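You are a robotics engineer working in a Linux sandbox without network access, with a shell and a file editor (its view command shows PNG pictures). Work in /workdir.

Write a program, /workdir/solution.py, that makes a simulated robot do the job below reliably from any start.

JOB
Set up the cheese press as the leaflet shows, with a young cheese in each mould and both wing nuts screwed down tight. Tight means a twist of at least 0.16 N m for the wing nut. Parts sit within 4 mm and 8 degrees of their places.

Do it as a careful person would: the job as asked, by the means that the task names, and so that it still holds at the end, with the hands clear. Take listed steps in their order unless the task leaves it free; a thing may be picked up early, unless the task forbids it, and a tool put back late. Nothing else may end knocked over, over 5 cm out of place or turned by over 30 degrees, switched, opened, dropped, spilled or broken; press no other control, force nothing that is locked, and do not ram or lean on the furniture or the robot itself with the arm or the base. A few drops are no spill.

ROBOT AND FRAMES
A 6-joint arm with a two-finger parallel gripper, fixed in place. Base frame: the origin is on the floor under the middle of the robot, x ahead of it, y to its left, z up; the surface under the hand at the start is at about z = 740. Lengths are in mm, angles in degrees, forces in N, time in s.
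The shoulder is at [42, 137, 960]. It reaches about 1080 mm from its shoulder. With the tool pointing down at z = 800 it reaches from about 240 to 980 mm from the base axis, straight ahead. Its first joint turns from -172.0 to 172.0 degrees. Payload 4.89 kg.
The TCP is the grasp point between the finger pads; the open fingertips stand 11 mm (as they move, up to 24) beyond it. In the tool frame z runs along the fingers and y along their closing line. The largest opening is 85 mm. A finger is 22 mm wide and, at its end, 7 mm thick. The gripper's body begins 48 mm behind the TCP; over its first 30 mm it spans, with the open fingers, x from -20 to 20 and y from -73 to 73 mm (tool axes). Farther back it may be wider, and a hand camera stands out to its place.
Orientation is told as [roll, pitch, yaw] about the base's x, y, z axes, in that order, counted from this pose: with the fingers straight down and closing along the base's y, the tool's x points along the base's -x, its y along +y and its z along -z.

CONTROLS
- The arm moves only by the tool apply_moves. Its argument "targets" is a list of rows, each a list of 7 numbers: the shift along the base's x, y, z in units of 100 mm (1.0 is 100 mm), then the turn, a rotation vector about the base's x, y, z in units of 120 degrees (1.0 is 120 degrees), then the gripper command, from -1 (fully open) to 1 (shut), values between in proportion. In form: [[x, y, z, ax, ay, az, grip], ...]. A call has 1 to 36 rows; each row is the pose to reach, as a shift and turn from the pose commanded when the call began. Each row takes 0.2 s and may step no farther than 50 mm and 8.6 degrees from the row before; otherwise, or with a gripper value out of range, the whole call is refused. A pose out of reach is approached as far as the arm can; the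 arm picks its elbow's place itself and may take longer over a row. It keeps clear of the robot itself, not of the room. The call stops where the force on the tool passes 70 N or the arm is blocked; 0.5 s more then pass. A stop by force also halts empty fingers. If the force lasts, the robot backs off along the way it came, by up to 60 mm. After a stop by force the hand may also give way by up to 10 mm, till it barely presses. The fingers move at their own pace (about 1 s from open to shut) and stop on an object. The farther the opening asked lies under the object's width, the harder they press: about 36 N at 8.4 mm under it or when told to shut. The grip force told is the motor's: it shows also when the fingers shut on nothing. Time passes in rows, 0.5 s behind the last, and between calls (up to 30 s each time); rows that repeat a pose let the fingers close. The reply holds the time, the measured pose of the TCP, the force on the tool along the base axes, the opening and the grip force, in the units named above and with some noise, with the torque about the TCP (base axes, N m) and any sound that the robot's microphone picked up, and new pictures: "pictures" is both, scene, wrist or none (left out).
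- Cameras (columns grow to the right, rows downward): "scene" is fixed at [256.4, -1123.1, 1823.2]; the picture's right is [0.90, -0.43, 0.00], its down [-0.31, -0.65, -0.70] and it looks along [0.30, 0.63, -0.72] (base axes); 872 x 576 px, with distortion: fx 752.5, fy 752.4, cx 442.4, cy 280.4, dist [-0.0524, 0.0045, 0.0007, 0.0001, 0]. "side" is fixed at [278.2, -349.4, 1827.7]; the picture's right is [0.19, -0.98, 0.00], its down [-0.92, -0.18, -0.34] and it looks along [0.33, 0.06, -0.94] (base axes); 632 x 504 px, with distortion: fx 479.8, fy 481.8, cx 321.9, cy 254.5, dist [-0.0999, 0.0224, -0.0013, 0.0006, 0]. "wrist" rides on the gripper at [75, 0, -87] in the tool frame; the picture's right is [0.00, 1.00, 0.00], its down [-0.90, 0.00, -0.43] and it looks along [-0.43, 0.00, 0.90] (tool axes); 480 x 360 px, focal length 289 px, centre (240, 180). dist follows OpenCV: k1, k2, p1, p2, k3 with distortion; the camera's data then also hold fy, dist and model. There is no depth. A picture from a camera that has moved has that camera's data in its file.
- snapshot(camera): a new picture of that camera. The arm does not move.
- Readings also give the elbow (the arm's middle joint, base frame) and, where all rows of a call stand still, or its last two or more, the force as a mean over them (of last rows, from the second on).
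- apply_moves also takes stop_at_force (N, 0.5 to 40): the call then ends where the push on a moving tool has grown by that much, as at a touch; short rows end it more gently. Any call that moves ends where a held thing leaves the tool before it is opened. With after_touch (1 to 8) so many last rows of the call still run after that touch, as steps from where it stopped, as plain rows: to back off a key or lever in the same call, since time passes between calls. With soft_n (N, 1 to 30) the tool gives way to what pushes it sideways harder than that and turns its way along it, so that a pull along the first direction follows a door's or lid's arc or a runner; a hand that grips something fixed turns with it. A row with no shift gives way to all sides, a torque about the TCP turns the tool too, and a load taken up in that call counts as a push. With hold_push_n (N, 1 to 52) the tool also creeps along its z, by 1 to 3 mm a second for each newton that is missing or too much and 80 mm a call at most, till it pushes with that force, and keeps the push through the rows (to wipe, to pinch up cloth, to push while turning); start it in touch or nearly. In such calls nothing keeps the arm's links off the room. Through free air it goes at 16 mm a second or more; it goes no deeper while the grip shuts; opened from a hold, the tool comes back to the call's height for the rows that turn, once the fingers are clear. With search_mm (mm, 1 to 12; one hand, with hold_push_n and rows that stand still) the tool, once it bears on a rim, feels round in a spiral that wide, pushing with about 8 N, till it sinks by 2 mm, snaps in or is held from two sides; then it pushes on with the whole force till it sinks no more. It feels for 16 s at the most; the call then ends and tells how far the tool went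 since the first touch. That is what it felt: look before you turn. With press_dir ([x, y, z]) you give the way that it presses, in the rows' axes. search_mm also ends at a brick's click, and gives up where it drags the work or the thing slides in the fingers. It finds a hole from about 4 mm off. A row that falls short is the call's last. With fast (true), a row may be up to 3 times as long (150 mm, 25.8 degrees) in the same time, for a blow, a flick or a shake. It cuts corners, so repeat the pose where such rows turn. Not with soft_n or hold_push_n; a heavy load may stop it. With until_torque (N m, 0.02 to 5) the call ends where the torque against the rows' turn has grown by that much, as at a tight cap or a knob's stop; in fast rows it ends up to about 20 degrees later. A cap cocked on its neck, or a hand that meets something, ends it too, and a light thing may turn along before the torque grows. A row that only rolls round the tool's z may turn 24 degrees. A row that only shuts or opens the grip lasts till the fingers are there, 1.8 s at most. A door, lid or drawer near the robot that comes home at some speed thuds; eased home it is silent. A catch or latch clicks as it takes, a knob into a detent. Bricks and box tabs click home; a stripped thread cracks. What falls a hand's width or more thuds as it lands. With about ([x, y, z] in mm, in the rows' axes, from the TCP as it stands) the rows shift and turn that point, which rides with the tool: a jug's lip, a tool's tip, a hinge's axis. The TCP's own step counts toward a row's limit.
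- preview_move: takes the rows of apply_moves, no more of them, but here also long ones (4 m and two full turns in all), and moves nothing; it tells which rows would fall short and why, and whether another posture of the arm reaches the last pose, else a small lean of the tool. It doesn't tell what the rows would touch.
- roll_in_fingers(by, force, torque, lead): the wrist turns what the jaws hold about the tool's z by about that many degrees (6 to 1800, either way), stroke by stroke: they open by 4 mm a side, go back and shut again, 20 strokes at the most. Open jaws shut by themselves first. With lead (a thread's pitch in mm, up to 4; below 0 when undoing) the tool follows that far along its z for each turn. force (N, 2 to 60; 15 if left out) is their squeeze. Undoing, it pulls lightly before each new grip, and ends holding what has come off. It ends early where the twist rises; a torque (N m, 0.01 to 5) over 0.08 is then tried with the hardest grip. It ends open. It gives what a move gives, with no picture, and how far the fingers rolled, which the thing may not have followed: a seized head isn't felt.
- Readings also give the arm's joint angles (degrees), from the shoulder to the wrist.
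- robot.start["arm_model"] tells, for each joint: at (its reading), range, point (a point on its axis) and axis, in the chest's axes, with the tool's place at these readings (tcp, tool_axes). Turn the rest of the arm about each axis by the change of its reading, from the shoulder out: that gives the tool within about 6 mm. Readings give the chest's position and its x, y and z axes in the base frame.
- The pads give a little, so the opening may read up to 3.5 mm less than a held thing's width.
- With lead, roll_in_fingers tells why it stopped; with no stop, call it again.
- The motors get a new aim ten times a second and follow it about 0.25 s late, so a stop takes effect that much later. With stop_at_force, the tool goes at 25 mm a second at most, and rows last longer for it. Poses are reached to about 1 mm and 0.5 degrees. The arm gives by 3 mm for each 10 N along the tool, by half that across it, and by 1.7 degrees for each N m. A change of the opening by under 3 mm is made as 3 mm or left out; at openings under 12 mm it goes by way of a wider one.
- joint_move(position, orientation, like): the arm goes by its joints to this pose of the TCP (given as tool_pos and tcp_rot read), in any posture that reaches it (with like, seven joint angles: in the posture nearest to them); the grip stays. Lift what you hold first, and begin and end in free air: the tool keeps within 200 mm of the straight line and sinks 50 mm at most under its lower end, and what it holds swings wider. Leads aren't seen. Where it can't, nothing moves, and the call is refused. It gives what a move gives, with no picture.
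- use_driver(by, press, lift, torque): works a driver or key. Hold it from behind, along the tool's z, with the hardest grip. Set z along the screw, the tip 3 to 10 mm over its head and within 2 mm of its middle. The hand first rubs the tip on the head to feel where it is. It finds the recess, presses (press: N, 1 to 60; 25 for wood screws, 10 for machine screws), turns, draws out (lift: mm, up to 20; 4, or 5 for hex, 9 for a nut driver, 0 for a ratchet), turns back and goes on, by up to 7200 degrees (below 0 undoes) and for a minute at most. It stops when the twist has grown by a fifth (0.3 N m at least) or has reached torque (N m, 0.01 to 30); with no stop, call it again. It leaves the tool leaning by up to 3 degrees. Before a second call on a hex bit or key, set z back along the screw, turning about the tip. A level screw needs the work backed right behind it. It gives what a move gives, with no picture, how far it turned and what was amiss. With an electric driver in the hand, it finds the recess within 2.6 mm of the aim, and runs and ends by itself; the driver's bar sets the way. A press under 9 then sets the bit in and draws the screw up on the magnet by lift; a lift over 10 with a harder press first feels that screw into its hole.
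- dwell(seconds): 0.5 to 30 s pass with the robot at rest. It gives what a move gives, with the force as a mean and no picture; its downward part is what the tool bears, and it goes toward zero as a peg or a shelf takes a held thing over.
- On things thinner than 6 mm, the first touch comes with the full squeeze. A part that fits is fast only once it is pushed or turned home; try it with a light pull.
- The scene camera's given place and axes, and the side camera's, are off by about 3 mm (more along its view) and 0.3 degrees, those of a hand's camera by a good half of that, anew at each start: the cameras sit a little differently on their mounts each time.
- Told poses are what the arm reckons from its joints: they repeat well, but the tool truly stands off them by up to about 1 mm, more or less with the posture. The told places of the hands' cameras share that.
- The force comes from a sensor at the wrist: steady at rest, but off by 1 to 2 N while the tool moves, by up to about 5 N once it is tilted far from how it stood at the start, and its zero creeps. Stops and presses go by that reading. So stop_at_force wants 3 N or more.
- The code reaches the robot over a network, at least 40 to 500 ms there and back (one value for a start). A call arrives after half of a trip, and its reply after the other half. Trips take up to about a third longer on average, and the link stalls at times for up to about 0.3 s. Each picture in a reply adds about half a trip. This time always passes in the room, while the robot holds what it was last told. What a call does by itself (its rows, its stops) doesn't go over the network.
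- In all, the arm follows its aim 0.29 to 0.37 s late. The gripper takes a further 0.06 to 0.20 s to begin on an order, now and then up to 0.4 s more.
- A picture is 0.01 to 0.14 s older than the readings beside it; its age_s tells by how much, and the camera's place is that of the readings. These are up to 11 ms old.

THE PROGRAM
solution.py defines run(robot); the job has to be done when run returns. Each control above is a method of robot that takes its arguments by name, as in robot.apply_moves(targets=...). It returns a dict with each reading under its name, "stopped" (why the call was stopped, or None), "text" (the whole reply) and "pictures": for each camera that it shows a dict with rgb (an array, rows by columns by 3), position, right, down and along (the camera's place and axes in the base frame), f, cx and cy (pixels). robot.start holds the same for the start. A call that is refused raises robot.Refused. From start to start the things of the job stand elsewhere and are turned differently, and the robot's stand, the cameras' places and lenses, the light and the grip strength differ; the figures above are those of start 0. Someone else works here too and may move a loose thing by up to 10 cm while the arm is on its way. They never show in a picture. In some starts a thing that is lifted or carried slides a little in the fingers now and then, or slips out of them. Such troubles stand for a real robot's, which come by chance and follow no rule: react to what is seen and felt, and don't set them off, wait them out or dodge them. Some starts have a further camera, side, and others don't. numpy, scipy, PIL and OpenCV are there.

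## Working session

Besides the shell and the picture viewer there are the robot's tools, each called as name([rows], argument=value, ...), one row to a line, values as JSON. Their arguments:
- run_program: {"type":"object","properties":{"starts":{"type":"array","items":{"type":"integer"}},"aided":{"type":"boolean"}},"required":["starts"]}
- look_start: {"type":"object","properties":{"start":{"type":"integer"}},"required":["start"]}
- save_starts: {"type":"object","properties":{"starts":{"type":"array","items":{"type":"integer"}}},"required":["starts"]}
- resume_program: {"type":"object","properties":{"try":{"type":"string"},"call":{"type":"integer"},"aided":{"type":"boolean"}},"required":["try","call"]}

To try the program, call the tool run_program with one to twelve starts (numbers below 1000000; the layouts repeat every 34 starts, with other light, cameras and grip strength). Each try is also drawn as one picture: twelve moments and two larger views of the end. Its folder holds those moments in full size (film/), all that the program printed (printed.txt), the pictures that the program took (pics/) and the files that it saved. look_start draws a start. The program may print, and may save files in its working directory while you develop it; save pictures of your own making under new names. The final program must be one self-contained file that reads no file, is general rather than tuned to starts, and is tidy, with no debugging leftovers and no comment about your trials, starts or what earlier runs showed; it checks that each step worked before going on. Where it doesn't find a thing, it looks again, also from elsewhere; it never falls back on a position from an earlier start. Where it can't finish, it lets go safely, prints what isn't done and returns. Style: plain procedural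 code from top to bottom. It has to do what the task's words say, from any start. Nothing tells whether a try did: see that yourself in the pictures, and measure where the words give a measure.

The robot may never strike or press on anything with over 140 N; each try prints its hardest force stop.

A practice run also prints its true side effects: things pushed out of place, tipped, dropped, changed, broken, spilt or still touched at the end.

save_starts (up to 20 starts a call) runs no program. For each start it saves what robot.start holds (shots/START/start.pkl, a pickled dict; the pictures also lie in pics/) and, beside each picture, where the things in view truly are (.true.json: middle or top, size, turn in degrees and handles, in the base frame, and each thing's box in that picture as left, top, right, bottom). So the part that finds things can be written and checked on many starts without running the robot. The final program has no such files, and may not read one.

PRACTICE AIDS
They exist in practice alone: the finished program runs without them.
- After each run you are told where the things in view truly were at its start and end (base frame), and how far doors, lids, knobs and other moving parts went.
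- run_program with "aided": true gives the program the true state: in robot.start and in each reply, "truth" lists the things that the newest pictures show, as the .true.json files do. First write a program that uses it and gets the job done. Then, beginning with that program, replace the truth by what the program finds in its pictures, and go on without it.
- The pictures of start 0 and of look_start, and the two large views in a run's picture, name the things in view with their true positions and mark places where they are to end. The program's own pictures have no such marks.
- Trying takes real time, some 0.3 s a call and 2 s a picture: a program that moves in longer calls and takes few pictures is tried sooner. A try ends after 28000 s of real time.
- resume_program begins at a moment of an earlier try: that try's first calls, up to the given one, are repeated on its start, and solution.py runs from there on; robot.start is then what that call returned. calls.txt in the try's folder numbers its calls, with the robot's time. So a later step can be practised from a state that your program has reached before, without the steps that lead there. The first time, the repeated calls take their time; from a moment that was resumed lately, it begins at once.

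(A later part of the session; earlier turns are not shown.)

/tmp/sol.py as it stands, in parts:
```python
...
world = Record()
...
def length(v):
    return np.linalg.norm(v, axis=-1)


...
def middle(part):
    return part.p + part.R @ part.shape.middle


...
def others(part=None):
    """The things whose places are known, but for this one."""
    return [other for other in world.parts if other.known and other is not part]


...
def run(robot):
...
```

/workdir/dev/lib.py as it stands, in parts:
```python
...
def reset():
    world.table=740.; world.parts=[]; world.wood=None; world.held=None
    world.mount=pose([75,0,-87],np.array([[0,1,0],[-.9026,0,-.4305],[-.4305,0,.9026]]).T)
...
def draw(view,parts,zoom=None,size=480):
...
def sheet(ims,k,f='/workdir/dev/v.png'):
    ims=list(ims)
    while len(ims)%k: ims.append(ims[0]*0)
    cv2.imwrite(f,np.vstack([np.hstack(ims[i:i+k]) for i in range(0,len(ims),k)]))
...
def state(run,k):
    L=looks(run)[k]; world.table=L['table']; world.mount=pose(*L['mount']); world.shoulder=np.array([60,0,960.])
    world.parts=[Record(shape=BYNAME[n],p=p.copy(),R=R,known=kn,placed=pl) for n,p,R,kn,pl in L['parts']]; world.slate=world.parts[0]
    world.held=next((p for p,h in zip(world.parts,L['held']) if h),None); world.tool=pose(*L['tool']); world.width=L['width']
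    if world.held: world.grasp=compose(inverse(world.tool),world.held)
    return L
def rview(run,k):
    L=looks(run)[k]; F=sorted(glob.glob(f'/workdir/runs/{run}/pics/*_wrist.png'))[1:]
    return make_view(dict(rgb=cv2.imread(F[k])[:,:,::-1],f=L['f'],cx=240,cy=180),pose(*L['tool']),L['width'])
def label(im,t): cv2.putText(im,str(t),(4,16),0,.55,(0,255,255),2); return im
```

run_program(starts=[0,2,3,5,7,10,14,33], aided=true)

```text
start 0: the program ran to its end; ended at 203 s after 109 calls; force stops 0; side effects: none; picture: runs/013_start0/film.png
truly, at the start (base frame, mm): cheese press slate middle [581.0, -173.0, 834.0], turned -97.0 degrees; whey tray middle [635.0, 123.0, 750.0], turned -119.0 degrees; cheese mould middle [388.0, 3.0, 775.0], turned 64.0 degrees; young cheese middle [893.0, 26.0, 760.0], turned -47.0 degrees; beech follower middle [462.0, 140.0, 768.0], turned -154.0 degrees; press spring middle [421.0, -122.0, 756.0], turned 176.0 degrees; cheese mould middle [534.0, -489.0, 775.0], turned -130.0 degrees; young cheese middle [596.0, -595.0, 760.0], turned 113.0 degrees; beech follower middle [432.0, -317.0, 768.0], turned -32.0 degrees; press spring middle [631.0, -418.0, 756.0], turned -22.0 degrees; oak press bar middle [741.0, -268.0, 748.0], turned -105.0 degrees; wing nut middle [755.0, -56.0, 749.0], turned -19.0 degrees; wing nut middle [530.0, -394.0, 749.0], turned 63.0 degrees
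truly, at the end (base frame, mm): cheese press slate middle [581.0, -173.0, 834.0], turned -97.0 degrees; whey tray middle [635.0, 123.0, 750.0], turned -119.0 degrees; cheese mould middle [388.0, 3.0, 775.0], turned 64.0 degrees; young cheese middle [893.0, 26.0, 760.0], turned -47.0 degrees; beech follower middle [462.0, 140.0, 768.0], turned -154.0 degrees; press spring middle [421.0, -122.0, 756.0], turned 176.0 degrees; cheese mould middle [534.0, -489.0, 775.0], turned -130.0 degrees; young cheese middle [596.0, -595.0, 760.0], turned 113.0 degrees; beech follower middle [430.0, -320.0, 768.0], turned -30.0 degrees; press spring middle [631.0, -418.0, 756.0], turned -22.0 degrees; oak press bar middle [741.0, -268.0, 748.0], turned -105.0 degrees; wing nut middle [755.0, -56.0, 749.0], turned -19.0 degrees; wing nut middle [481.0, -346.0, 749.0], turned 60.0 degrees
Trouble: the wing nut was not gripped.
Trouble: the wing nut was not gripped.
Trouble: the wing nut is not where it was.
Trouble: the wing nut is not where it was.
Trouble: the wing nut is not where it was.
Trouble: the wing nut is not where it was.
Gave up: too many mishaps. Not done: bring the parts within reach; put the tray on the slate; stand a mould in the tray; put a cheese in a mould; set a follower on a cheese; measure the rods; lay the bar on the followers; slip a spring over a rod; start a wing nut on a rod; screw a wing nut down tight.
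sim 202.5 cpu 21

start 2: the program ran to its end; ended at 280 s after 153 calls; force stops 0; side effects: none; picture: runs/013_start2/film.png
truly, at the start (base frame, mm): cheese press slate middle [739.0, 261.0, 834.0], turned -88.0 degrees; whey tray middle [498.0, 192.0, 750.0], turned 20.0 degrees; cheese mould middle [626.0, 508.0, 775.0], turned 18.0 degrees; young cheese middle [805.0, 561.0, 760.0], turned 49.0 degrees; beech follower middle [483.0, 377.0, 768.0], turned 126.0 degrees; press spring middle [643.0, 437.0, 756.0], turned 112.0 degrees; cheese mould middle [614.0, -43.0, 775.0], turned -44.0 degrees; young cheese middle [751.0, 66.0, 760.0], turned -14.0 degrees; beech follower middle [584.0, 74.0, 768.0], turned 175.0 degrees; press spring middle [621.0, -137.0, 756.0], turned 101.0 degrees; oak press bar middle [887.0, 336.0, 748.0], turned -80.0 degrees; wing nut middle [770.0, 462.0, 749.0], turned -91.0 degrees; wing nut middle [785.0, -65.0, 749.0], turned 127.0 degrees
truly, at the end (base frame, mm): cheese press slate middle [739.0, 261.0, 834.0], turned -88.0 degrees; whey tray middle [498.0, 192.0, 750.0], turned 20.0 degrees; cheese mould middle [626.0, 508.0, 775.0], turned 18.0 degrees; young cheese middle [588.0, 360.0, 760.0], turned 0.0 degrees; beech follower middle [483.0, 377.0, 768.0], turned 126.0 degrees; press spring middle [643.0, 437.0, 756.0], turned 112.0 degrees; cheese mould middle [614.0, -43.0, 775.0], turned -44.0 degrees; young cheese middle [751.0, 66.0, 760.0], turned -14.0 degrees; beech follower middle [584.0, 74.0, 768.0], turned 175.0 degrees; press spring middle [621.0, -137.0, 756.0], turned 101.0 degrees; oak press bar middle [887.0, 336.0, 748.0], turned -80.0 degrees; wing nut middle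 [770.0, 462.0, 749.0], turned -91.0 degrees; wing nut middle [761.0, -38.0, 749.0], turned 157.0 degrees
Trouble: the cheese has left the fingers.
Trouble: the cheese is not where it was.
Trouble: the wing nut is not where it was.
Trouble: the wing nut is not where it was.
Trouble: the wing nut is not where it was.
Trouble: the wing nut is not where it was.
Trouble: the wing nut is not where it was.
Trouble: the wing nut is not where it was.
Gave up: too many mishaps. Not done: bring the parts within reach; put the tray on the slate; stand a mould in the tray; put a cheese in a mould; set a follower on a cheese; measure the rods; lay the bar on the followers; slip a spring over a rod; start a wing nut on a rod; screw a wing nut down tight.
sim 279.9 cpu 26

start 3: the program ran to its end; ended at 796 s after 372 calls; force stops 0; side effects: none; picture: runs/013_start3/film.png
truly, at the start (base frame, mm): cheese press slate middle [725.0, 315.0, 834.0], turned -86.0 degrees; whey tray middle [501.0, 260.0, 750.0], turned 18.0 degrees; cheese mould middle [945.0, 489.0, 775.0], turned -28.0 degrees; young cheese middle [523.0, 490.0, 760.0], turned 122.0 degrees; beech follower middle [615.0, 524.0, 768.0], turned -8.0 degrees; press spring middle [606.0, 435.0, 756.0], turned -102.0 degrees; cheese mould middle [593.0, 40.0, 775.0], turned 6.0 degrees; young cheese middle [703.0, -20.0, 760.0], turned -2.0 degrees; beech follower middle [510.0, -18.0, 768.0], turned -96.0 degrees; press spring middle [925.0, 285.0, 756.0], turned -21.0 degrees; oak press bar middle [838.0, 300.0, 748.0], turned -90.0 degrees; wing nut middle [574.0, 628.0, 749.0], turned -79.0 degrees; wing nut middle [709.0, 93.0, 749.0], turned 6.0 degrees
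truly, at the end (base frame, mm): cheese press slate middle [725.0, 315.0, 834.0], turned -86.0 degrees; whey tray middle [724.0, 315.0, 776.0], turned 94.0 degrees; cheese mould middle [727.0, 269.0, 805.0], turned -3.0 degrees; young cheese middle [721.0, 357.0, 794.0], turned 93.0 degrees; beech follower middle [727.0, 270.0, 842.0], turned -28.0 degrees; press spring middle [734.0, 200.0, 902.0], turned -124.0 degrees; cheese mould middle [721.0, 358.0, 805.0], turned 26.0 degrees; young cheese middle [726.0, 269.0, 794.0], turned 39.0 degrees; beech follower middle [721.0, 359.0, 842.0], turned -56.0 degrees; press spring middle [716.0, 429.0, 902.0], turned -25.0 degrees; oak press bar middle [725.0, 314.0, 878.0], turned -86.0 degrees; wing nut middle [575.0, 390.0, 751.0], turned -154.0 degrees; wing nut middle [750.0, 90.0, 751.0], turned -144.0 degrees
Trouble: the mould is not where it was.
Trouble: the mould is not where it was.
Trouble: the mould is not where it was.
Trouble: the mould is not where it was.
Trouble: the cheese has left the fingers.
Trouble: the spring does not sit in its place.
Trouble: no way to grip the spring.
Trouble: no way to grip the spring.
Trouble: no way to grip the spring.
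Trouble: no way to grip the spring.
Trouble: no way to grip the spring.
Gave up: too many mishaps. Not done: slip a spring over a rod; start a wing nut on a rod; screw a wing nut down tight.
sim 795.0 cpu 51

start 5: the program ran to its end; ended at 195 s after 98 calls; force stops 0; side effects: none; picture: runs/013_start5/film.png
truly, at the start (base frame, mm): cheese press slate middle [673.0, 250.0, 834.0], turned -90.0 degrees; whey tray middle [434.0, 336.0, 750.0], turned -2.0 degrees; cheese mould middle [764.0, 482.0, 775.0], turned -70.0 degrees; young cheese middle [492.0, 636.0, 760.0], turned 34.0 degrees; beech follower middle [426.0, 460.0, 768.0], turned 81.0 degrees; press spring middle [561.0, 256.0, 756.0], turned 145.0 degrees; cheese mould middle [461.0, 136.0, 775.0], turned -32.0 degrees; young cheese middle [629.0, 21.0, 760.0], turned 60.0 degrees; beech follower middle [509.0, -116.0, 768.0], turned 159.0 degrees; press spring middle [630.0, -114.0, 756.0], turned -112.0 degrees; oak press bar middle [850.0, 418.0, 748.0], turned -90.0 degrees; wing nut middle [661.0, 584.0, 749.0], turned 25.0 degrees; wing nut middle [720.0, -65.0, 749.0], turned 69.0 degrees
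truly, at the end (base frame, mm): cheese press slate middle [673.0, 250.0, 834.0], turned -90.0 degrees; whey tray middle [434.0, 336.0, 750.0], turned -2.0 degrees; cheese mould middle [764.0, 482.0, 775.0], turned -70.0 degrees; young cheese middle [492.0, 636.0, 760.0], turned 34.0 degrees; beech follower middle [426.0, 460.0, 768.0], turned 81.0 degrees; press spring middle [561.0, 256.0, 756.0], turned 145.0 degrees; cheese mould middle [461.0, 136.0, 775.0], turned -32.0 degrees; young cheese middle [629.0, 21.0, 760.0], turned 60.0 degrees; beech follower middle [509.0, -116.0, 768.0], turned 159.0 degrees; press spring middle [630.0, -114.0, 756.0], turned -112.0 degrees; oak press bar middle [850.0, 418.0, 748.0], turned -90.0 degrees; wing nut middle [661.0, 584.0, 749.0], turned 25.0 degrees; wing nut middle [720.0, -65.0, 749.0], turned 69.0 degrees
Trouble: no way to grip the bar.
Trouble: no way to grip the bar.
Trouble: no way to grip the bar.
Trouble: no way to grip the bar.
Trouble: no way to grip the bar.
Trouble: no way to grip the bar.
Gave up: too many mishaps. Not done: bring the parts within reach; put the tray on the slate; stand a mould in the tray; put a cheese in a mould; set a follower on a cheese; measure the rods; lay the bar on the followers; slip a spring over a rod; start a wing nut on a rod; screw a wing nut down tight.
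sim 194.2 cpu 29

start 7: the program ran to its end; ended at 220 s after 116 calls; force stops 0; side effects: none; picture: runs/013_start7/film.png
truly, at the start (base frame, mm): cheese press slate middle [679.0, 216.0, 834.0], turned -94.0 degrees; whey tray middle [453.0, 169.0, 750.0], turned 29.0 degrees; cheese mould middle [640.0, 437.0, 775.0], turned -2.0 degrees; young cheese middle [740.0, 518.0, 760.0], turned -31.0 degrees; beech follower middle [505.0, 432.0, 768.0], turned -163.0 degrees; press spring middle [605.0, 589.0, 756.0], turned -94.0 degrees; cheese mould middle [538.0, 11.0, 775.0], turned 92.0 degrees; young cheese middle [656.0, -108.0, 760.0], turned -121.0 degrees; beech follower middle [754.0, -203.0, 768.0], turned -71.0 degrees; press spring middle [687.0, 27.0, 756.0], turned -93.0 degrees; oak press bar middle [810.0, 261.0, 748.0], turned -87.0 degrees; wing nut middle [738.0, 402.0, 749.0], turned -90.0 degrees; wing nut middle [617.0, -1.0, 749.0], turned -137.0 degrees
truly, at the end (base frame, mm): cheese press slate middle [679.0, 216.0, 834.0], turned -94.0 degrees; whey tray middle [453.0, 169.0, 750.0], turned 29.0 degrees; cheese mould middle [640.0, 437.0, 775.0], turned -2.0 degrees; young cheese middle [740.0, 518.0, 760.0], turned -31.0 degrees; beech follower middle [505.0, 432.0, 768.0], turned -163.0 degrees; press spring middle [605.0, 589.0, 756.0], turned -94.0 degrees; cheese mould middle [538.0, 11.0, 775.0], turned 92.0 degrees; young cheese middle [656.0, -108.0, 760.0], turned -121.0 degrees; beech follower middle [754.0, -203.0, 768.0], turned -71.0 degrees; press spring middle [687.0, 27.0, 756.0], turned -93.0 degrees; oak press bar middle [810.0, 261.0, 748.0], turned -87.0 degrees; wing nut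 middle [738.0, 402.0, 749.0], turned -90.0 degrees; wing nut middle [756.0, -56.0, 749.0], turned -138.0 degrees
Trouble: the wing nut is not where it was.
Trouble: the wing nut is not where it was.
Trouble: the wing nut is not where it was.
Trouble: the wing nut is not where it was.
Trouble: the wing nut is not where it was.
Trouble: the wing nut is not where it was.
Gave up: too many mishaps. Not done: bring the parts within reach; put the tray on the slate; stand a mould in the tray; put a cheese in a mould; set a follower on a cheese; measure the rods; lay the bar on the followers; slip a spring over a rod; start a wing nut on a rod; screw a wing nut down tight.
sim 219.2 cpu 19

start 10: the program ran to its end; ended at 1369 s after 629 calls; force stops 0; side effects: none; picture: runs/013_start10/film.png
truly, at the start (base frame, mm): cheese press slate middle [672.0, 305.0, 834.0], turned -85.0 degrees; whey tray middle [432.0, 353.0, 750.0], turned 26.0 degrees; cheese mould middle [838.0, 487.0, 775.0], turned -76.0 degrees; young cheese middle [531.0, 660.0, 760.0], turned 53.0 degrees; beech follower middle [656.0, 604.0, 768.0], turned -152.0 degrees; press spring middle [524.0, 539.0, 756.0], turned -5.0 degrees; cheese mould middle [485.0, -24.0, 775.0], turned 24.0 degrees; young cheese middle [711.0, 23.0, 760.0], turned -15.0 degrees; beech follower middle [914.0, 298.0, 768.0], turned 76.0 degrees; press spring middle [466.0, 98.0, 756.0], turned 178.0 degrees; oak press bar middle [803.0, 288.0, 748.0], turned -94.0 degrees; wing nut middle [527.0, 490.0, 749.0], turned 0.0 degrees; wing nut middle [471.0, 189.0, 749.0], turned -2.0 degrees
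truly, at the end (base frame, mm): cheese press slate middle [672.0, 305.0, 834.0], turned -85.0 degrees; whey tray middle [671.0, 304.0, 776.0], turned 95.0 degrees; cheese mould middle [677.0, 260.0, 805.0], turned -66.0 degrees; young cheese middle [665.0, 350.0, 794.0], turned 25.0 degrees; beech follower middle [676.0, 260.0, 842.0], turned -172.0 degrees; press spring middle [661.0, 420.0, 902.0], turned -15.0 degrees; cheese mould middle [666.0, 350.0, 805.0], turned 55.0 degrees; young cheese middle [676.0, 259.0, 794.0], turned 16.0 degrees; beech follower middle [666.0, 349.0, 842.0], turned 86.0 degrees; press spring middle [681.0, 189.0, 902.0], turned 21.0 degrees; oak press bar middle [671.0, 305.0, 878.0], turned -85.0 degrees; wing nut middle [662.0, 420.0, 930.0], turned 40.0 degrees; wing nut middle [682.0, 189.0, 930.0], turned 142.0 degrees
Trouble: the spring does not sit in its place.
Trouble: the spring does not sit in its place.
Trouble: the spring is not where it was.
Trouble: the spring does not go in.
Trouble: the spring is not where it was.
wing nut tightened to 0.31 N m
wing nut tightened to 0.26 N m
The press is set up.
sim 1368.6 cpu 41

start 14: the program ran to its end; ended at 960 s after 496 calls; force stops 0; side effects: none; picture: runs/013_start14/film.png
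truly, at the start (base frame, mm): cheese press slate middle [684.0, -6.0, 834.0], turned -86.0 degrees; whey tray middle [471.0, -71.0, 750.0], turned 4.0 degrees; cheese mould middle [516.0, 233.0, 775.0], turned 56.0 degrees; young cheese middle [686.0, 362.0, 760.0], turned 71.0 degrees; beech follower middle [539.0, 113.0, 768.0], turned 88.0 degrees; press spring middle [910.0, 136.0, 756.0], turned 160.0 degrees; cheese mould middle [552.0, -217.0, 775.0], turned -30.0 degrees; young cheese middle [666.0, -467.0, 760.0], turned -93.0 degrees; beech follower middle [608.0, -339.0, 768.0], turned 63.0 degrees; press spring middle [480.0, -344.0, 756.0], turned -173.0 degrees; oak press bar middle [799.0, -48.0, 748.0], turned -92.0 degrees; wing nut middle [435.0, 51.0, 749.0], turned 100.0 degrees; wing nut middle [918.0, -28.0, 749.0], turned 175.0 degrees
truly, at the end (base frame, mm): cheese press slate middle [684.0, -6.0, 834.0], turned -86.0 degrees; whey tray middle [683.0, -5.0, 776.0], turned 94.0 degrees; cheese mould middle [681.0, 39.0, 805.0], turned 26.0 degrees; young cheese middle [687.0, -51.0, 794.0], turned 40.0 degrees; beech follower middle [681.0, 39.0, 842.0], turned 79.0 degrees; press spring middle [676.0, 110.0, 902.0], turned 167.0 degrees; cheese mould middle [687.0, -51.0, 805.0], turned 39.0 degrees; young cheese middle [682.0, 38.0, 794.0], turned -63.0 degrees; beech follower middle [686.0, -51.0, 842.0], turned 93.0 degrees; press spring middle [691.0, -121.0, 902.0], turned -143.0 degrees; oak press bar middle [684.0, -6.0, 878.0], turned -86.0 degrees; wing nut middle [691.0, -121.0, 930.0], turned 175.0 degrees; wing nut middle [676.0, 110.0, 930.0], turned -165.0 degrees
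wing nut tightened to 0.27 N m
wing nut tightened to 0.28 N m
The press is set up.
sim 959.8 cpu 27

start 33: the program ran to its end; ended at 218 s after 104 calls; force stops 0; side effects: none; picture: runs/013_start33/film.png
truly, at the start (base frame, mm): cheese press slate middle [723.0, 250.0, 834.0], turned -90.0 degrees; whey tray middle [518.0, 369.0, 750.0], turned -175.0 degrees; cheese mould middle [714.0, 634.0, 775.0], turned 72.0 degrees; young cheese middle [527.0, 497.0, 760.0], turned 172.0 degrees; beech follower middle [671.0, 472.0, 768.0], turned -149.0 degrees; press spring middle [748.0, 457.0, 756.0], turned 2.0 degrees; cheese mould middle [517.0, -69.0, 775.0], turned 8.0 degrees; young cheese middle [615.0, 61.0, 760.0], turned -69.0 degrees; beech follower middle [531.0, 229.0, 768.0], turned -63.0 degrees; press spring middle [608.0, 256.0, 756.0], turned 127.0 degrees; oak press bar middle [830.0, 271.0, 748.0], turned -86.0 degrees; wing nut middle [853.0, 461.0, 749.0], turned -141.0 degrees; wing nut middle [683.0, -54.0, 749.0], turned 31.0 degrees
truly, at the end (base frame, mm): cheese press slate middle [723.0, 250.0, 834.0], turned -90.0 degrees; whey tray middle [518.0, 369.0, 750.0], turned -175.0 degrees; cheese mould middle [714.0, 634.0, 775.0], turned 72.0 degrees; young cheese middle [527.0, 497.0, 760.0], turned 172.0 degrees; beech follower middle [671.0, 472.0, 768.0], turned -149.0 degrees; press spring middle [748.0, 457.0, 756.0], turned 2.0 degrees; cheese mould middle [517.0, -69.0, 775.0], turned 8.0 degrees; young cheese middle [615.0, 61.0, 760.0], turned -69.0 degrees; beech follower middle [531.0, 229.0, 768.0], turned -63.0 degrees; press spring middle [608.0, 256.0, 756.0], turned 127.0 degrees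; oak press bar middle [830.0, 271.0, 748.0], turned -86.0 degrees; wing nut middle [551.0, 126.0, 749.0], turned -156.0 degrees; wing nut middle [683.0, -54.0, 749.0], turned 31.0 degrees
Trouble: the wing nut is not where it was.
Trouble: the wing nut is not where it was.
Trouble: the wing nut is not where it was.
Trouble: the wing nut is not where it was.
Trouble: the wing nut is not where it was.
Trouble: the wing nut is not where it was.
Gave up: too many mishaps. Not done: bring the parts within reach; put the tray on the slate; stand a mould in the tray; put a cheese in a mould; set a follower on a cheese; measure the rods; lay the bar on the followers; slip a spring over a rod; start a wing nut on a rod; screw a wing nut down tight.
sim 217.8 cpu 17
```

```bash
cd /workdir/runs; for s in 0 7 33; do echo "== $s"; grep -v '^    [0-9]' 013_start$s/log.txt | cut -c1-210 | sed -n '1,60p' | grep -v "^  lower"; done
```

```text
== 0
find_everything cpu 0
  detect slate [([581.9, -172.9, 740.0], 83, 0)]
search_table cpu 1
  detect leaflet [([919.6, -530.1, 740.0], -1, 0)]
  detect tray [([633.8, 121.6, 740.0], 61, 0)]
  detect bar [([740.4, -269.2, 740.0], 75, 0)]
  detect mould [([534.1, -490.6, 740.0], 0, 0), ([388.5, 1.8, 740.0], 0, 0)]
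  detect follower [([431.1, -318.7, 740.0], 0, 0), ([461.9, 139.1, 740.0], 0, 0)]
  detect cheese [([595.8, -597.0, 740.0], 0, 0), ([892.2, 25.9, 740.0], 0, 0)]
  detect spring [([631.1, -419.1, 740.0], 0, 0), ([420.0, -124.0, 740.0], 0, 0)]
  detect wing nut [([518.1, -390.1, 749.7], 63, 90), ([758.2, -45.8, 749.7], -20, 90)]
feel_height cpu 13
  fit slate v1 [4.0, 4.0, 0, 0, 0, 8] s=0.75 moved [0.2, -0.0, 0.0] [0.0, 0.0, -0.0] at [582.1, -173.0, 740.0] err [1.1, 0.0, 0.0] tilt 0.0/0 dyaw 0.2
  fit slate v6 [4.0, 4.0, 0, 0, 0, 8] s=0.83 moved [-0.5, -0.1, 0.0] [0.0, 0.0, -0.1] at [581.6, -173.0, 740.5] err [0.6, -0.0, 0.5] tilt 0.0/0 dyaw 0.0
  fit slate v6 [2, 2, 0, 0.15, 0.15, 1] s=0.92 moved [0.1, 0.0, 0.0] [-0.1, -0.1, -0.1] at [581.9, -173.2, 740.5] err [0.7, -0.0, 0.5] tilt 0.2/0 dyaw -0.1
  gauge_rods mount [75.63, -0.91, -88.08] [-20.22, -20.12, 88.52] table 740.5 wall 1045
take wing nut tilt8 c3 cpu 15
  fit wing nut v1 [4.0, 4.0, 0, 0, 0, 8] s=0.87 moved [1.5, 0.8, 0.0] [0.0, 0.0, 0.7] at [519.6, -389.4, 750.2] err [-0.3, -0.5, 1.2] tilt 90.0/90 dyaw 0.4
  fit wing nut v1 [1.5, 1.5, 0, 0, 0, 8] s=0.79 moved [0.5, -0.1, 0.0] [0.0, -0.0, -0.2] at [520.1, -389.5, 750.2] err [0.2, -0.6, 1.2] tilt 90.0/90 dyaw 0.2
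  fit wing nut v1 [1, 0.5, 0.1, 0.3, 0.3, 1] s=0.82 moved [-0.1, -0.0, 0.0] [0.0, 0.0, 0.0] at [520.1, -389.5, 750.2] err [0.2, -0.6, 1.2] tilt 90.1/90 dyaw 0.3
put_down  cpu 15
  fit wing nut v1 [0.1, 0.1, 0.1, 0.1, 0.3, 0.2] s=0.79 moved [0.0, -0.0, 0.0] [0.0, 0.1, 0.0] at [498.7, -365.2, 775.4] err [0.1, -0.8, 0.3] tilt 90.3/90 dyaw -0.1
  check_grasp support 0.79/0.82 grasp [18.5, -0.0, 13.5] err [0.1, -0.8, 0.3] tilt 90.3/90 dyaw -0.1
  fit wing nut v1 [4.0, 4.0, 0, 0, 0, 8] s=0.68 moved [-2.7, -3.0, 0.0] [0.0, 0.0, -3.9] at [496.3, -368.0, 750.2] err [0.2, -1.1, 1.2] tilt 90.0/90 dyaw -4.1
take wing nut tilt0 c0 cpu 16
  fit wing nut v1 [4.0, 4.0, 0, 0, 0, 8] s=0.71 moved [0.3, 0.1, 0.0] [-0.0, -0.0, -0.2] at [496.7, -367.8, 750.2] err [0.5, -1.0, 1.2] tilt 90.0/90 dyaw -4.3
  fit wing nut v1 [1.5, 1.5, 0, 0, 0, 8] s=0.55 moved [-0.5, -0.1, 0.0] [0.0, -0.0, 1.2] at [496.0, -368.1, 750.2] err [0.1, -1.1, 1.2] tilt 90.0/90 dyaw -3.1
!! take the wing nut was not gripped
recover cpu 16
  fit wing nut v3 [4.0, 4.0, 0, 0, 0, 8] s=0.03 moved [-1.6, -1.8, 0.0] [-0.0, 0.0, -0.7] at [494.6, -369.8, 750.2] err [41.5, -22.9, 2.2] tilt 90.0/124 dyaw -21.7
  fit spring v3 [4.0, 4.0, 0, 0, 0, 0] s=0.83 moved [1.9, 1.7, 0.0] [0.0, 0.0, 0.0] at [421.8, -122.3, 740.5] err [0.8, -0.3, 0.5] tilt 0.0/0
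  detect wing nut [([470.0, -358.4, 750.2], -110, 90)]
take wing nut tilt-24 c25 cpu 18
  fit wing nut v1 [4.0, 4.0, 0, 0, 0, 8] s=0.54 moved [0.2, -0.6, 0.0] [-0.0, 0.0, -0.5] at [470.1, -359.0, 750.2] err [-1.5, -0.0, 2.2] tilt 90.0/124 dyaw 3.3
  fit wing nut v1 [1.5, 1.5, 0, 0, 0, 8] s=0.56 moved [0.8, 0.2, 0.0] [-0.0, 0.0, -1.2] at [470.9, -359.1, 750.2] err [-0.7, 0.2, 2.2] tilt 90.0/124 dyaw 2.1
!! take the wing nut was not gripped
recover cpu 18
  fit wing nut v3 [4.0, 4.0, 0, 0, 0, 8] s=0.30 moved [5.1, 0.9, 0.0] [0.0, -0.0, 20.2] at [476.8, -354.2, 750.2] err [-15.6, -7.9, 1.2] tilt 90.0/90 dyaw 28.3
  detect wing nut [([492.4, -352.0, 750.2], -117, 90)]
take wing nut tilt30 c12 cpu 19
  fit wing nut v1 [4.0, 4.0, 0, 0, 0, 8] s=0.43 moved [-1.4, 0.2, 0.0] [0.0, 0.0, 13.7] at [491.9, -349.3, 750.2] err [-0.1, -0.7, 1.2] tilt 90.0/90 dyaw 16.9
!! take the wing nut is not where it was
recover cpu 19
take wing nut tilt30 c12 cpu 20
  fit wing nut v1 [4.0, 4.0, 0, 0, 0, 8] s=0.42 moved [-1.5, 0.1, 0.0] [0.0, 0.0, 13.4] at [491.8, -349.4, 750.2] err [-0.3, -0.8, 1.2] tilt 90.0/90 dyaw 16.6
!! take the wing nut is not where it was
recover cpu 20
take wing nut tilt30 c12 cpu 20
  fit wing nut v1 [4.0, 4.0, 0, 0, 0, 8] s=0.44 moved [-1.5, -0.1, 0.0] [0.0, 0.0, 12.5] at [491.8, -349.8, 750.2] err [-0.2, -1.0, 1.2] tilt 90.0/90 dyaw 15.7
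!! take the wing nut is not where it was
recover cpu 20
take wing nut tilt30 c12 cpu 20
  fit wing nut v1 [4.0, 4.0, 0, 0, 0, 8] s=0.46 moved [-0.3, -0.1, 0.0] [-0.0, 0.0, 11.3] at [492.9, -350.0, 750.2] err [1.0, -1.0, 1.2] tilt 90.0/90 dyaw 14.5
!! take the wing nut is not where it was
== 7
find_everything cpu 0
  detect slate [([679.1, 217.6, 740.0], 86, 0)]
search_table cpu 0
  detect leaflet []
  detect tray [([452.2, 169.7, 740.0], 29, 0)]
  detect bar [([809.7, 261.5, 740.0], 93, 0)]
  detect mould [([640.0, 438.3, 740.0], 0, 0), ([538.8, 11.7, 740.0], 0, 0)]
  detect follower [([755.1, -202.7, 740.0], 0, 0), ([505.6, 432.4, 740.0], 0, 0)]
  detect cheese [([656.3, -107.5, 740.0], 0, 0), ([739.6, 519.1, 740.0], 0, 0)]
  detect spring [([604.7, 590.2, 740.0], 0, 0), ([686.9, 27.9, 740.0], 0, 0)]
  detect wing nut [([624.8, -8.9, 749.7], -137, 90), ([749.3, 402.1, 749.7], -91, 90)]
  detect leaflet []
  detect leaflet [([934.7, -162.6, 740.0], -2, 0)]
feel_height cpu 16
  fit slate v1 [4.0, 4.0, 0, 0, 0, 8] s=0.79 moved [-0.6, -1.0, 0.0] [0.0, 0.0, 0.1] at [678.5, 216.6, 740.0] err [-0.5, 0.6, 0.0] tilt 0.0/0 dyaw 0.0
  fit slate v6 [4.0, 4.0, 0, 0, 0, 8] s=0.80 moved [-0.0, -0.5, 0.0] [0.0, 0.0, 0.1] at [678.4, 216.1, 739.7] err [-0.6, 0.1, -0.3] tilt 0.0/0 dyaw 0.2
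  fit slate v6 [2, 2, 0, 0.15, 0.15, 1] s=0.88 moved [0.1, -0.3, 0.0] [0.0, 0.0, -0.2] at [678.4, 215.9, 739.7] err [-0.5, -0.2, -0.3] tilt 0.0/0 dyaw -0.0
  gauge_rods mount [74.83, -0.16, -86.8] [-20.08, -19.96, 88.35] table 739.7 wall 1065
take wing nut tilt-4 c2 cpu 17
  fit wing nut v1 [4.0, 4.0, 0, 0, 0, 8] s=0.75 moved [0.2, -0.7, 0.0] [0.0, 0.0, -0.0] at [625.0, -9.6, 749.4] err [0.3, -0.3, 0.4] tilt 90.0/90 dyaw -0.2
  fit wing nut v1 [1.5, 1.5, 0, 0, 0, 8] s=0.84 moved [-0.0, -0.4, 0.0] [0.0, 0.0, -0.2] at [624.9, -10.0, 749.4] err [0.2, -0.7, 0.4] tilt 90.0/90 dyaw -0.4
  fit wing nut v1 [1, 0.5, 0.1, 0.3, 0.3, 1] s=0.79 moved [-0.1, -0.1, 0.0] [0.0, -0.0, 0.1] at [624.9, -10.0, 749.4] err [0.2, -0.7, 0.4] tilt 90.0/90 dyaw -0.2
put_down  cpu 17
  fit wing nut v1 [0.1, 0.1, 0.1, 0.1, 0.3, 0.2] s=0.81 moved [0.0, -0.0, 0.0] [0.0, 0.0, 0.0] at [761.2, -67.6, 774.2] err [0.5, -0.3, 0.2] tilt 90.0/90 dyaw -0.2
  check_grasp support 0.81/0.79 grasp [-18.7, -0.1, 14.4] err [0.5, -0.3, 0.2] tilt 90.0/90 dyaw -0.2
  fit wing nut v1 [4.0, 4.0, 0, 0, 0, 8] s=0.66 moved [2.8, 2.3, 0.0] [0.0, 0.0, 4.4] at [764.5, -64.5, 749.4] err [0.2, -0.8, 0.4] tilt 90.0/90 dyaw 5.3
take wing nut tilt30 c12 cpu 17
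  fit wing nut v1 [4.0, 4.0, 0, 0, 0, 8] s=0.46 moved [0.3, -0.1, 0.0] [-0.0, -0.0, 7.2] at [765.7, -63.5, 749.4] err [0.5, -0.9, 0.4] tilt 90.0/90 dyaw 12.5
!! take the wing nut is not where it was
recover cpu 18
  fit follower v3 [4.0, 4.0, 0, 0, 0, 0] s=0.84 moved [-1.7, -0.4, 0.0] [0.0, 0.0, 0.0] at [753.4, -203.1, 739.7] err [-0.6, -0.1, -0.3] tilt 0.0/0
take wing nut tilt30 c12 cpu 18
  fit wing nut v1 [4.0, 4.0, 0, 0, 0, 8] s=0.49 moved [0.5, 0.0, 0.0] [-0.0, 0.0, 7.6] at [766.0, -63.3, 749.4] err [0.7, -0.8, 0.4] tilt 90.0/90 dyaw 12.9
!! take the wing nut is not where it was
recover cpu 18
take wing nut tilt30 c12 cpu 18
  fit wing nut v1 [4.0, 4.0, 0, 0, 0, 8] s=0.41 moved [0.4, 0.4, 0.0] [-0.0, 0.0, 9.7] at [766.1, -62.6, 749.4] err [0.6, -0.4, 0.4] tilt 90.0/90 dyaw 15.0
!! take the wing nut is not where it was
recover cpu 18
take wing nut tilt30 c12 cpu 19
  fit wing nut v1 [4.0, 4.0, 0, 0, 0, 8] s=0.45 moved [-0.2, 0.8, 0.0] [-0.0, 0.0, 11.0] at [765.6, -62.0, 749.4] err [-0.1, 0.0, 0.4] tilt 90.0/90 dyaw 16.3
!! take the wing nut is not where it was
recover cpu 19
take wing nut tilt30 c12 cpu 19
  fit wing nut v1 [4.0, 4.0, 0, 0, 0, 8] s=0.51 moved [-0.0, 1.2, 0.0] [-0.0, 0.0, 11.3] at [765.9, -61.6, 749.4] err [0.2, 0.3, 0.4] tilt 90.0/90 dyaw 16.5
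  fit wing nut v1 [1.5, 1.5, 0, 0, 0, 8] s=0.31 moved [-0.2, -0.6, 0.0] [-0.0, 0.0, 1.2] at [765.8, -61.9, 749.4] err [0.0, -0.2, 0.4] tilt 90.0/90 dyaw 17.8
!! take the wing nut is not where it was
recover cpu 19
take wing nut tilt30 c12 cpu 19
  fit wing nut v1 [4.0, 4.0, 0, 0, 0, 8] s=0.38 moved [-0.0, 0.5, 0.0] [-0.0, 0.0, 2.7] at [766.1, -60.6, 749.4] err [0.2, 0.8, 0.4] tilt 90.0/90 dyaw 19.2
!! take the wing nut is not where it was
== 33
find_everything cpu 0
  detect slate [([721.9, 249.6, 740.0], 90, 0)]
search_table cpu 1
  detect leaflet [([1010.5, -78.8, 740.0], -3, 0)]
  detect tray [([517.7, 368.6, 740.0], 5, 0)]
  detect bar [([828.6, 270.7, 740.0], 94, 0)]
  detect mould [([713.8, 633.5, 740.0], 0, 0), ([517.2, -70.6, 740.0], 0, 0)]
  detect follower [([670.1, 471.7, 740.0], 0, 0), ([530.2, 228.6, 740.0], 0, 0)]
  detect cheese [([613.4, 60.2, 740.0], 0, 0), ([526.5, 496.8, 740.0], 0, 0)]
  detect spring [([607.4, 255.8, 740.0], 0, 0), ([746.7, 457.0, 740.0], 0, 0)]
  detect wing nut [([859.2, 451.3, 749.7], -141, 90), ([675.9, -44.7, 749.7], 30, 90)]
feel_height cpu 13
  fit slate v1 [4.0, 4.0, 0, 0, 0, 8] s=0.69 moved [0.7, 0.7, 0.0] [0.0, 0.0, 0.2] at [722.6, 250.3, 740.0] err [-0.4, 0.3, 0.0] tilt 0.0/0 dyaw -0.0
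  fit slate v6 [4.0, 4.0, 0, 0, 0, 8] s=0.83 moved [-0.4, -0.7, 0.0] [0.0, 0.0, 0.2] at [722.2, 249.6, 739.0] err [-0.8, -0.4, -1.0] tilt 0.0/0 dyaw 0.1
  fit slate v6 [2, 2, 0, 0.15, 0.15, 1] s=0.90 moved [0.3, -0.1, 0.0] [-0.0, 0.1, -0.2] at [722.3, 249.5, 739.0] err [-0.5, -0.5, -1.0] tilt 0.1/0 dyaw -0.1
  gauge_rods mount [75.54, -0.67, -87.06] [-19.92, -19.94, 88.45] table 739.0 wall 1142
take wing nut tilt8 c3 cpu 15
  fit wing nut v1 [4.0, 4.0, 0, 0, 0, 8] s=0.76 moved [1.1, -0.3, 0.0] [0.0, 0.0, -0.6] at [860.2, 450.9, 748.7] err [0.1, -1.2, -0.3] tilt 90.0/90 dyaw -0.2
  fit wing nut v1 [1.5, 1.5, 0, 0, 0, 8] s=0.84 moved [0.0, -0.1, 0.0] [0.0, 0.0, -0.1] at [860.3, 450.8, 748.7] err [0.2, -1.3, -0.3] tilt 90.0/90 dyaw -0.3
  fit wing nut v1 [1, 0.5, 0.1, 0.3, 0.3, 1] s=0.81 moved [0.1, 0.0, 0.0] [-0.0, 0.0, 0.1] at [860.2, 450.8, 748.7] err [0.1, -1.4, -0.3] tilt 90.0/90 dyaw -0.2
put_down  cpu 15
  fit wing nut v1 [0.1, 0.1, 0.1, 0.1, 0.3, 0.2] s=0.82 moved [-0.0, -0.0, 0.0] [-0.0, -0.0, 0.0] at [552.0, 114.4, 773.4] err [0.3, -1.2, -0.6] tilt 89.9/90 dyaw 0.3
  check_grasp support 0.82/0.81 grasp [-16.7, -0.0, 18.3] err [0.3, -1.2, -0.6] tilt 89.9/90 dyaw 0.3
  fit wing nut v1 [4.0, 4.0, 0, 0, 0, 8] s=0.57 moved [3.1, 1.0, 0.0] [0.0, 0.0, 6.7] at [556.2, 115.7, 748.7] err [-0.6, -0.5, -0.3] tilt 90.0/90 dyaw 7.1
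take wing nut tilt30 c12 cpu 15
  fit wing nut v1 [4.0, 4.0, 0, 0, 0, 8] s=0.42 moved [-0.0, 0.0, 0.0] [0.0, 0.0, 6.0] at [557.2, 116.5, 748.7] err [-0.7, -0.5, -0.3] tilt 90.0/90 dyaw 13.1
!! take the wing nut is not where it was
recover cpu 15
take wing nut tilt30 c12 cpu 16
  fit wing nut v1 [4.0, 4.0, 0, 0, 0, 8] s=0.43 moved [0.3, -0.3, 0.0] [0.0, 0.0, 7.0] at [557.6, 116.2, 748.7] err [-0.4, -0.9, -0.3] tilt 90.0/90 dyaw 14.1
!! take the wing nut is not where it was
recover cpu 16
take wing nut tilt30 c12 cpu 16
  fit wing nut v1 [4.0, 4.0, 0, 0, 0, 8] s=0.51 moved [0.9, -0.0, 0.0] [0.0, 0.0, 7.8] at [558.4, 116.6, 748.7] err [0.3, -0.5, -0.3] tilt 90.0/90 dyaw 14.9
  fit wing nut v1 [1.5, 1.5, 0, 0, 0, 8] s=0.42 moved [-0.1, 0.2, 0.0] [0.0, 0.0, 3.9] at [558.8, 117.3, 748.7] err [0.1, -0.4, -0.3] tilt 90.0/90 dyaw 18.9
!! take the wing nut is not where it was
recover cpu 16
take wing nut tilt30 c12 cpu 16
  fit wing nut v1 [4.0, 4.0, 0, 0, 0, 8] s=0.46 moved [-1.4, -0.4, 0.0] [0.0, 0.0, -6.2] at [556.0, 115.5, 748.7] err [-1.1, -0.9, -0.3] tilt 90.0/90 dyaw 8.7
!! take the wing nut is not where it was
recover cpu 16
take wing nut tilt30 c12 cpu 17
  fit wing nut v1 [4.0, 4.0, 0, 0, 0, 8] s=0.49 moved [-2.0, -0.2, 0.0] [0.0, 0.0, -4.3] at [555.8, 115.9, 748.7] err [-1.7, -0.7, -0.3] tilt 90.0/90 dyaw 10.7
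!! take the wing nut is not where it was
recover cpu 17
take wing nut tilt30 c12 cpu 17
  fit wing nut v1 [4.0, 4.0, 0, 0, 0, 8] s=0.49 moved [-1.9, 0.1, 0.0] [0.0, 0.0, -4.5] at [555.7, 116.2, 748.7] err [-1.7, -0.5, -0.3] tilt 90.0/90 dyaw 10.4
!! take the wing nut is not where it was
```

```bash
cd /workdir/dev; cat t10.py; grep -n "LOOK\|take\|put_down\|!!" ../runs/013_start7/log.txt | sed -n '24,50p' | cut -c1-80 | tr '\n' ';'; echo; grep -n "" ../runs/013_start0/log.txt | sed -n '62,100p' | cut -c1-170
```

```text
from lib import *
run=sys.argv[1]; ims=[]
for k in map(int,sys.argv[2:]):
    reset(); state(run,k); v=rview(run,k); P=[world.held] if world.held else [min(others(),key=lambda p:length(middle(p)-world.tool.p))]
    ims.append(label(draw(v,P,zoom=P[0],size=400),k))
sheet(ims,4)
72:    49 LOOK 22;75:put_down  cpu 17;77:    52 LOOK 23;85:    57 LOOK 24;87:take wing nut tilt30 c12 cpu 17;89:    59 LOOK 25;91:!! take the wing nut is not where it was;96:    63 LOOK 26;98:    65 LOOK 27;100:    67 LOOK 28;102:take wing nut tilt30 c12 cpu 18;104:    69 LOOK 29;106:!! take the wing nut is not where it was;111:    73 LOOK 30;113:    75 LOOK 31;115:    77 LOOK 32;116:take wing nut tilt30 c12 cpu 18;118:    79 LOOK 33;120:!! take the wing nut is not where it was;125:    83 LOOK 34;127:    85 LOOK 35;129:    87 LOOK 36;130:take wing nut tilt30 c12 cpu 19;132:    89 LOOK 37;134:!! take the wing nut is not where it was;139:    93 LOOK 38;141:    95 LOOK 39;
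62:    39 t83.3 n5 [511.0, -376.2, 791.3] [-0.2, -7.9, -42.1] F [0.4, 0.4, -0.6] T 0.01 w 43.9 35.8 
63:    40 LOOK 17
64:  fit wing nut v1 [0.1, 0.1, 0.1, 0.1, 0.3, 0.2] s=0.79 moved [0.0, -0.0, 0.0] [0.0, 0.1, 0.0] at [498.7, -365.2, 775.4] err [0.1, -0.8, 0.3] tilt 90.3/90 dyaw -0.1
65:  check_grasp support 0.79/0.82 grasp [18.5, -0.0, 13.5] err [0.1, -0.8, 0.3] tilt 90.3/90 dyaw -0.1
66:    41 t84.8 n3 [511.1, -376.4, 781.2] [0.0, -8.4, -42.1] F [0.1, 0.4, -0.3] T 0.01 w 43.9 36.0 
67:    42 t87.3 n9 stop_=4 [510.8, -376.6, 766.3] [0.0, -8.4, -42.1] F [-0.4, 0.7, 2.6] T 0.02 w 43.9 35.6 
68:  lower short 1.3
69:    43 t88.8 n2 [510.7, -376.5, 765.2] [0.0, -8.4, -42.1] F [0.0, 1.1, 0.4] T 0.02 w 56.5 0.1 
70:    44 t90.5 n5 [510.6, -376.0, 830.2] [0.0, -8.4, -42.1] F [-0.4, 0.6, -0.7] T 0.0 w 56.5 0.0 
71:    45 LOOK 18
72:  fit wing nut v1 [4.0, 4.0, 0, 0, 0, 8] s=0.68 moved [-2.7, -3.0, 0.0] [0.0, 0.0, -3.9] at [496.3, -368.0, 750.2] err [0.2, -1.1, 1.2] tilt 90.0/90 dyaw -4.1
73:take wing nut tilt0 c0 cpu 16
74:    46 t93.1 n5 [509.2, -380.4, 830.4] [0.0, 0.1, -46.2] F [0.6, 0.1, -0.5] T 0.0 w 56.5 0.0 
75:    47 LOOK 19
76:  fit wing nut v1 [4.0, 4.0, 0, 0, 0, 8] s=0.71 moved [0.3, 0.1, 0.0] [-0.0, -0.0, -0.2] at [496.7, -367.8, 750.2] err [0.5, -1.0, 1.2] tilt 90.0/90 dyaw -4.3
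77:    48 t94.6 n3 [508.9, -380.5, 809.6] [0.0, 0.0, -46.2] F [0.4, 0.0, 0.2] T 0.02 w 56.5 0.1 
78:    49 t97.9 n13 stop_=5 [508.5, -380.4, 764.8] [0.0, 0.1, -46.2] F [0.0, 0.0, 0.2] T 0.01 w 56.5 0.0 
79:  lower short 0.1
80:    50 LOOK 20
81:  fit wing nut v1 [1.5, 1.5, 0, 0, 0, 8] s=0.55 moved [-0.5, -0.1, 0.0] [0.0, -0.0, 1.2] at [496.0, -368.1, 750.2] err [0.1, -1.1, 1.2] tilt 90.0/90 dyaw -3.1
82:    51 t100.2 n2 [508.7, -380.6, 765.0] [0.2, 0.1, -46.2] F [0.0, 0.0, 0.5] T 0.01 w 0.0 28.8 
83:!! take the wing nut was not gripped
84:recover cpu 16
85:    52 t102.1 n2 [508.8, -380.6, 764.3] [0.2, 0.1, -46.2] F [0.2, 0.1, 0.4] T 0.01 w 56.2 0.1 
86:    53 t103.8 n5 [509.1, -380.6, 829.5] [0.2, 0.1, -46.2] F [0.1, 0.2, -0.5] T 0.0 w 56.2 0.0 
87:    54 t108.0 n17 [461.4, -390.2, 990.1] [0.0, -0.3, 19.7] F [0.7, 0.4, -1.1] T -0.01 w 85.3 0.1 
88:    55 LOOK 21
89:    56 t111.0 n11 [470.9, -346.8, 990.3] [0.0, 0.1, -40.2] F [0.1, -0.7, -0.4] T 0.0 w 85.3 0.0 
90:    57 LOOK 22
91:    58 t114.1 n11 [512.7, -332.5, 990.3] [0.0, 0.1, -100.3] F [-0.4, 0.4, -0.2] T 0.0 w 85.3 0.0 
92:    59 LOOK 23
93:  fit wing nut v3 [4.0, 4.0, 0, 0, 0, 8] s=0.03 moved [-1.6, -1.8, 0.0] [-0.0, 0.0, -0.7] at [494.6, -369.8, 750.2] err [41.5, -22.9, 2.2] tilt 90.0/124 dyaw -21.7
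94:  fit spring v3 [4.0, 4.0, 0, 0, 0, 0] s=0.83 moved [1.9, 1.7, 0.0] [0.0, 0.0, 0.0] at [421.8, -122.3, 740.5] err [0.8, -0.3, 0.5] tilt 0.0/0
95:  detect wing nut [([470.0, -358.4, 750.2], -110, 90)]
96:take wing nut tilt-24 c25 cpu 18
97:    60 t120.6 n19 [455.9, -354.7, 835.4] [5.2, 23.8, -20.1] F [0.4, -1.1, -0.5] T -0.05 w 56.2 0.1 
98:    61 LOOK 24
99:  fit wing nut v1 [4.0, 4.0, 0, 0, 0, 8] s=0.54 moved [0.2, -0.6, 0.0] [-0.0, 0.0, -0.5] at [470.1, -359.0, 750.2] err [-1.5, -0.0, 2.2] tilt 90.0/124 dyaw 3.3
100:    62 t122.0 n3 [456.6, -355.1, 814.9] [5.2, 23.8, -20.6] F [0.1, -1.0, -0.3] T -0.07 w 56.2 0.0 
```

```bash
cd /workdir/dev; cat > t10.py <<'E'
from lib import *
ims=[]
for a in sys.argv[1:]:
    if '_' in a: run=a; continue
    k=int(a); reset(); state(run,k); v=rview(run,k); P=[world.held] if world.held else [min(others(),key=lambda p:length(middle(p)-world.tool.p))]
    ims.append(label(draw(v,P,zoom=P[0],size=320),run[4:]+' '+a))
sheet(ims,4)
E
python3 t10.py 013_start7 20 21 24 25 013_start0 15 18 19 20 24 25 29 33
```

```text
(no output)
```

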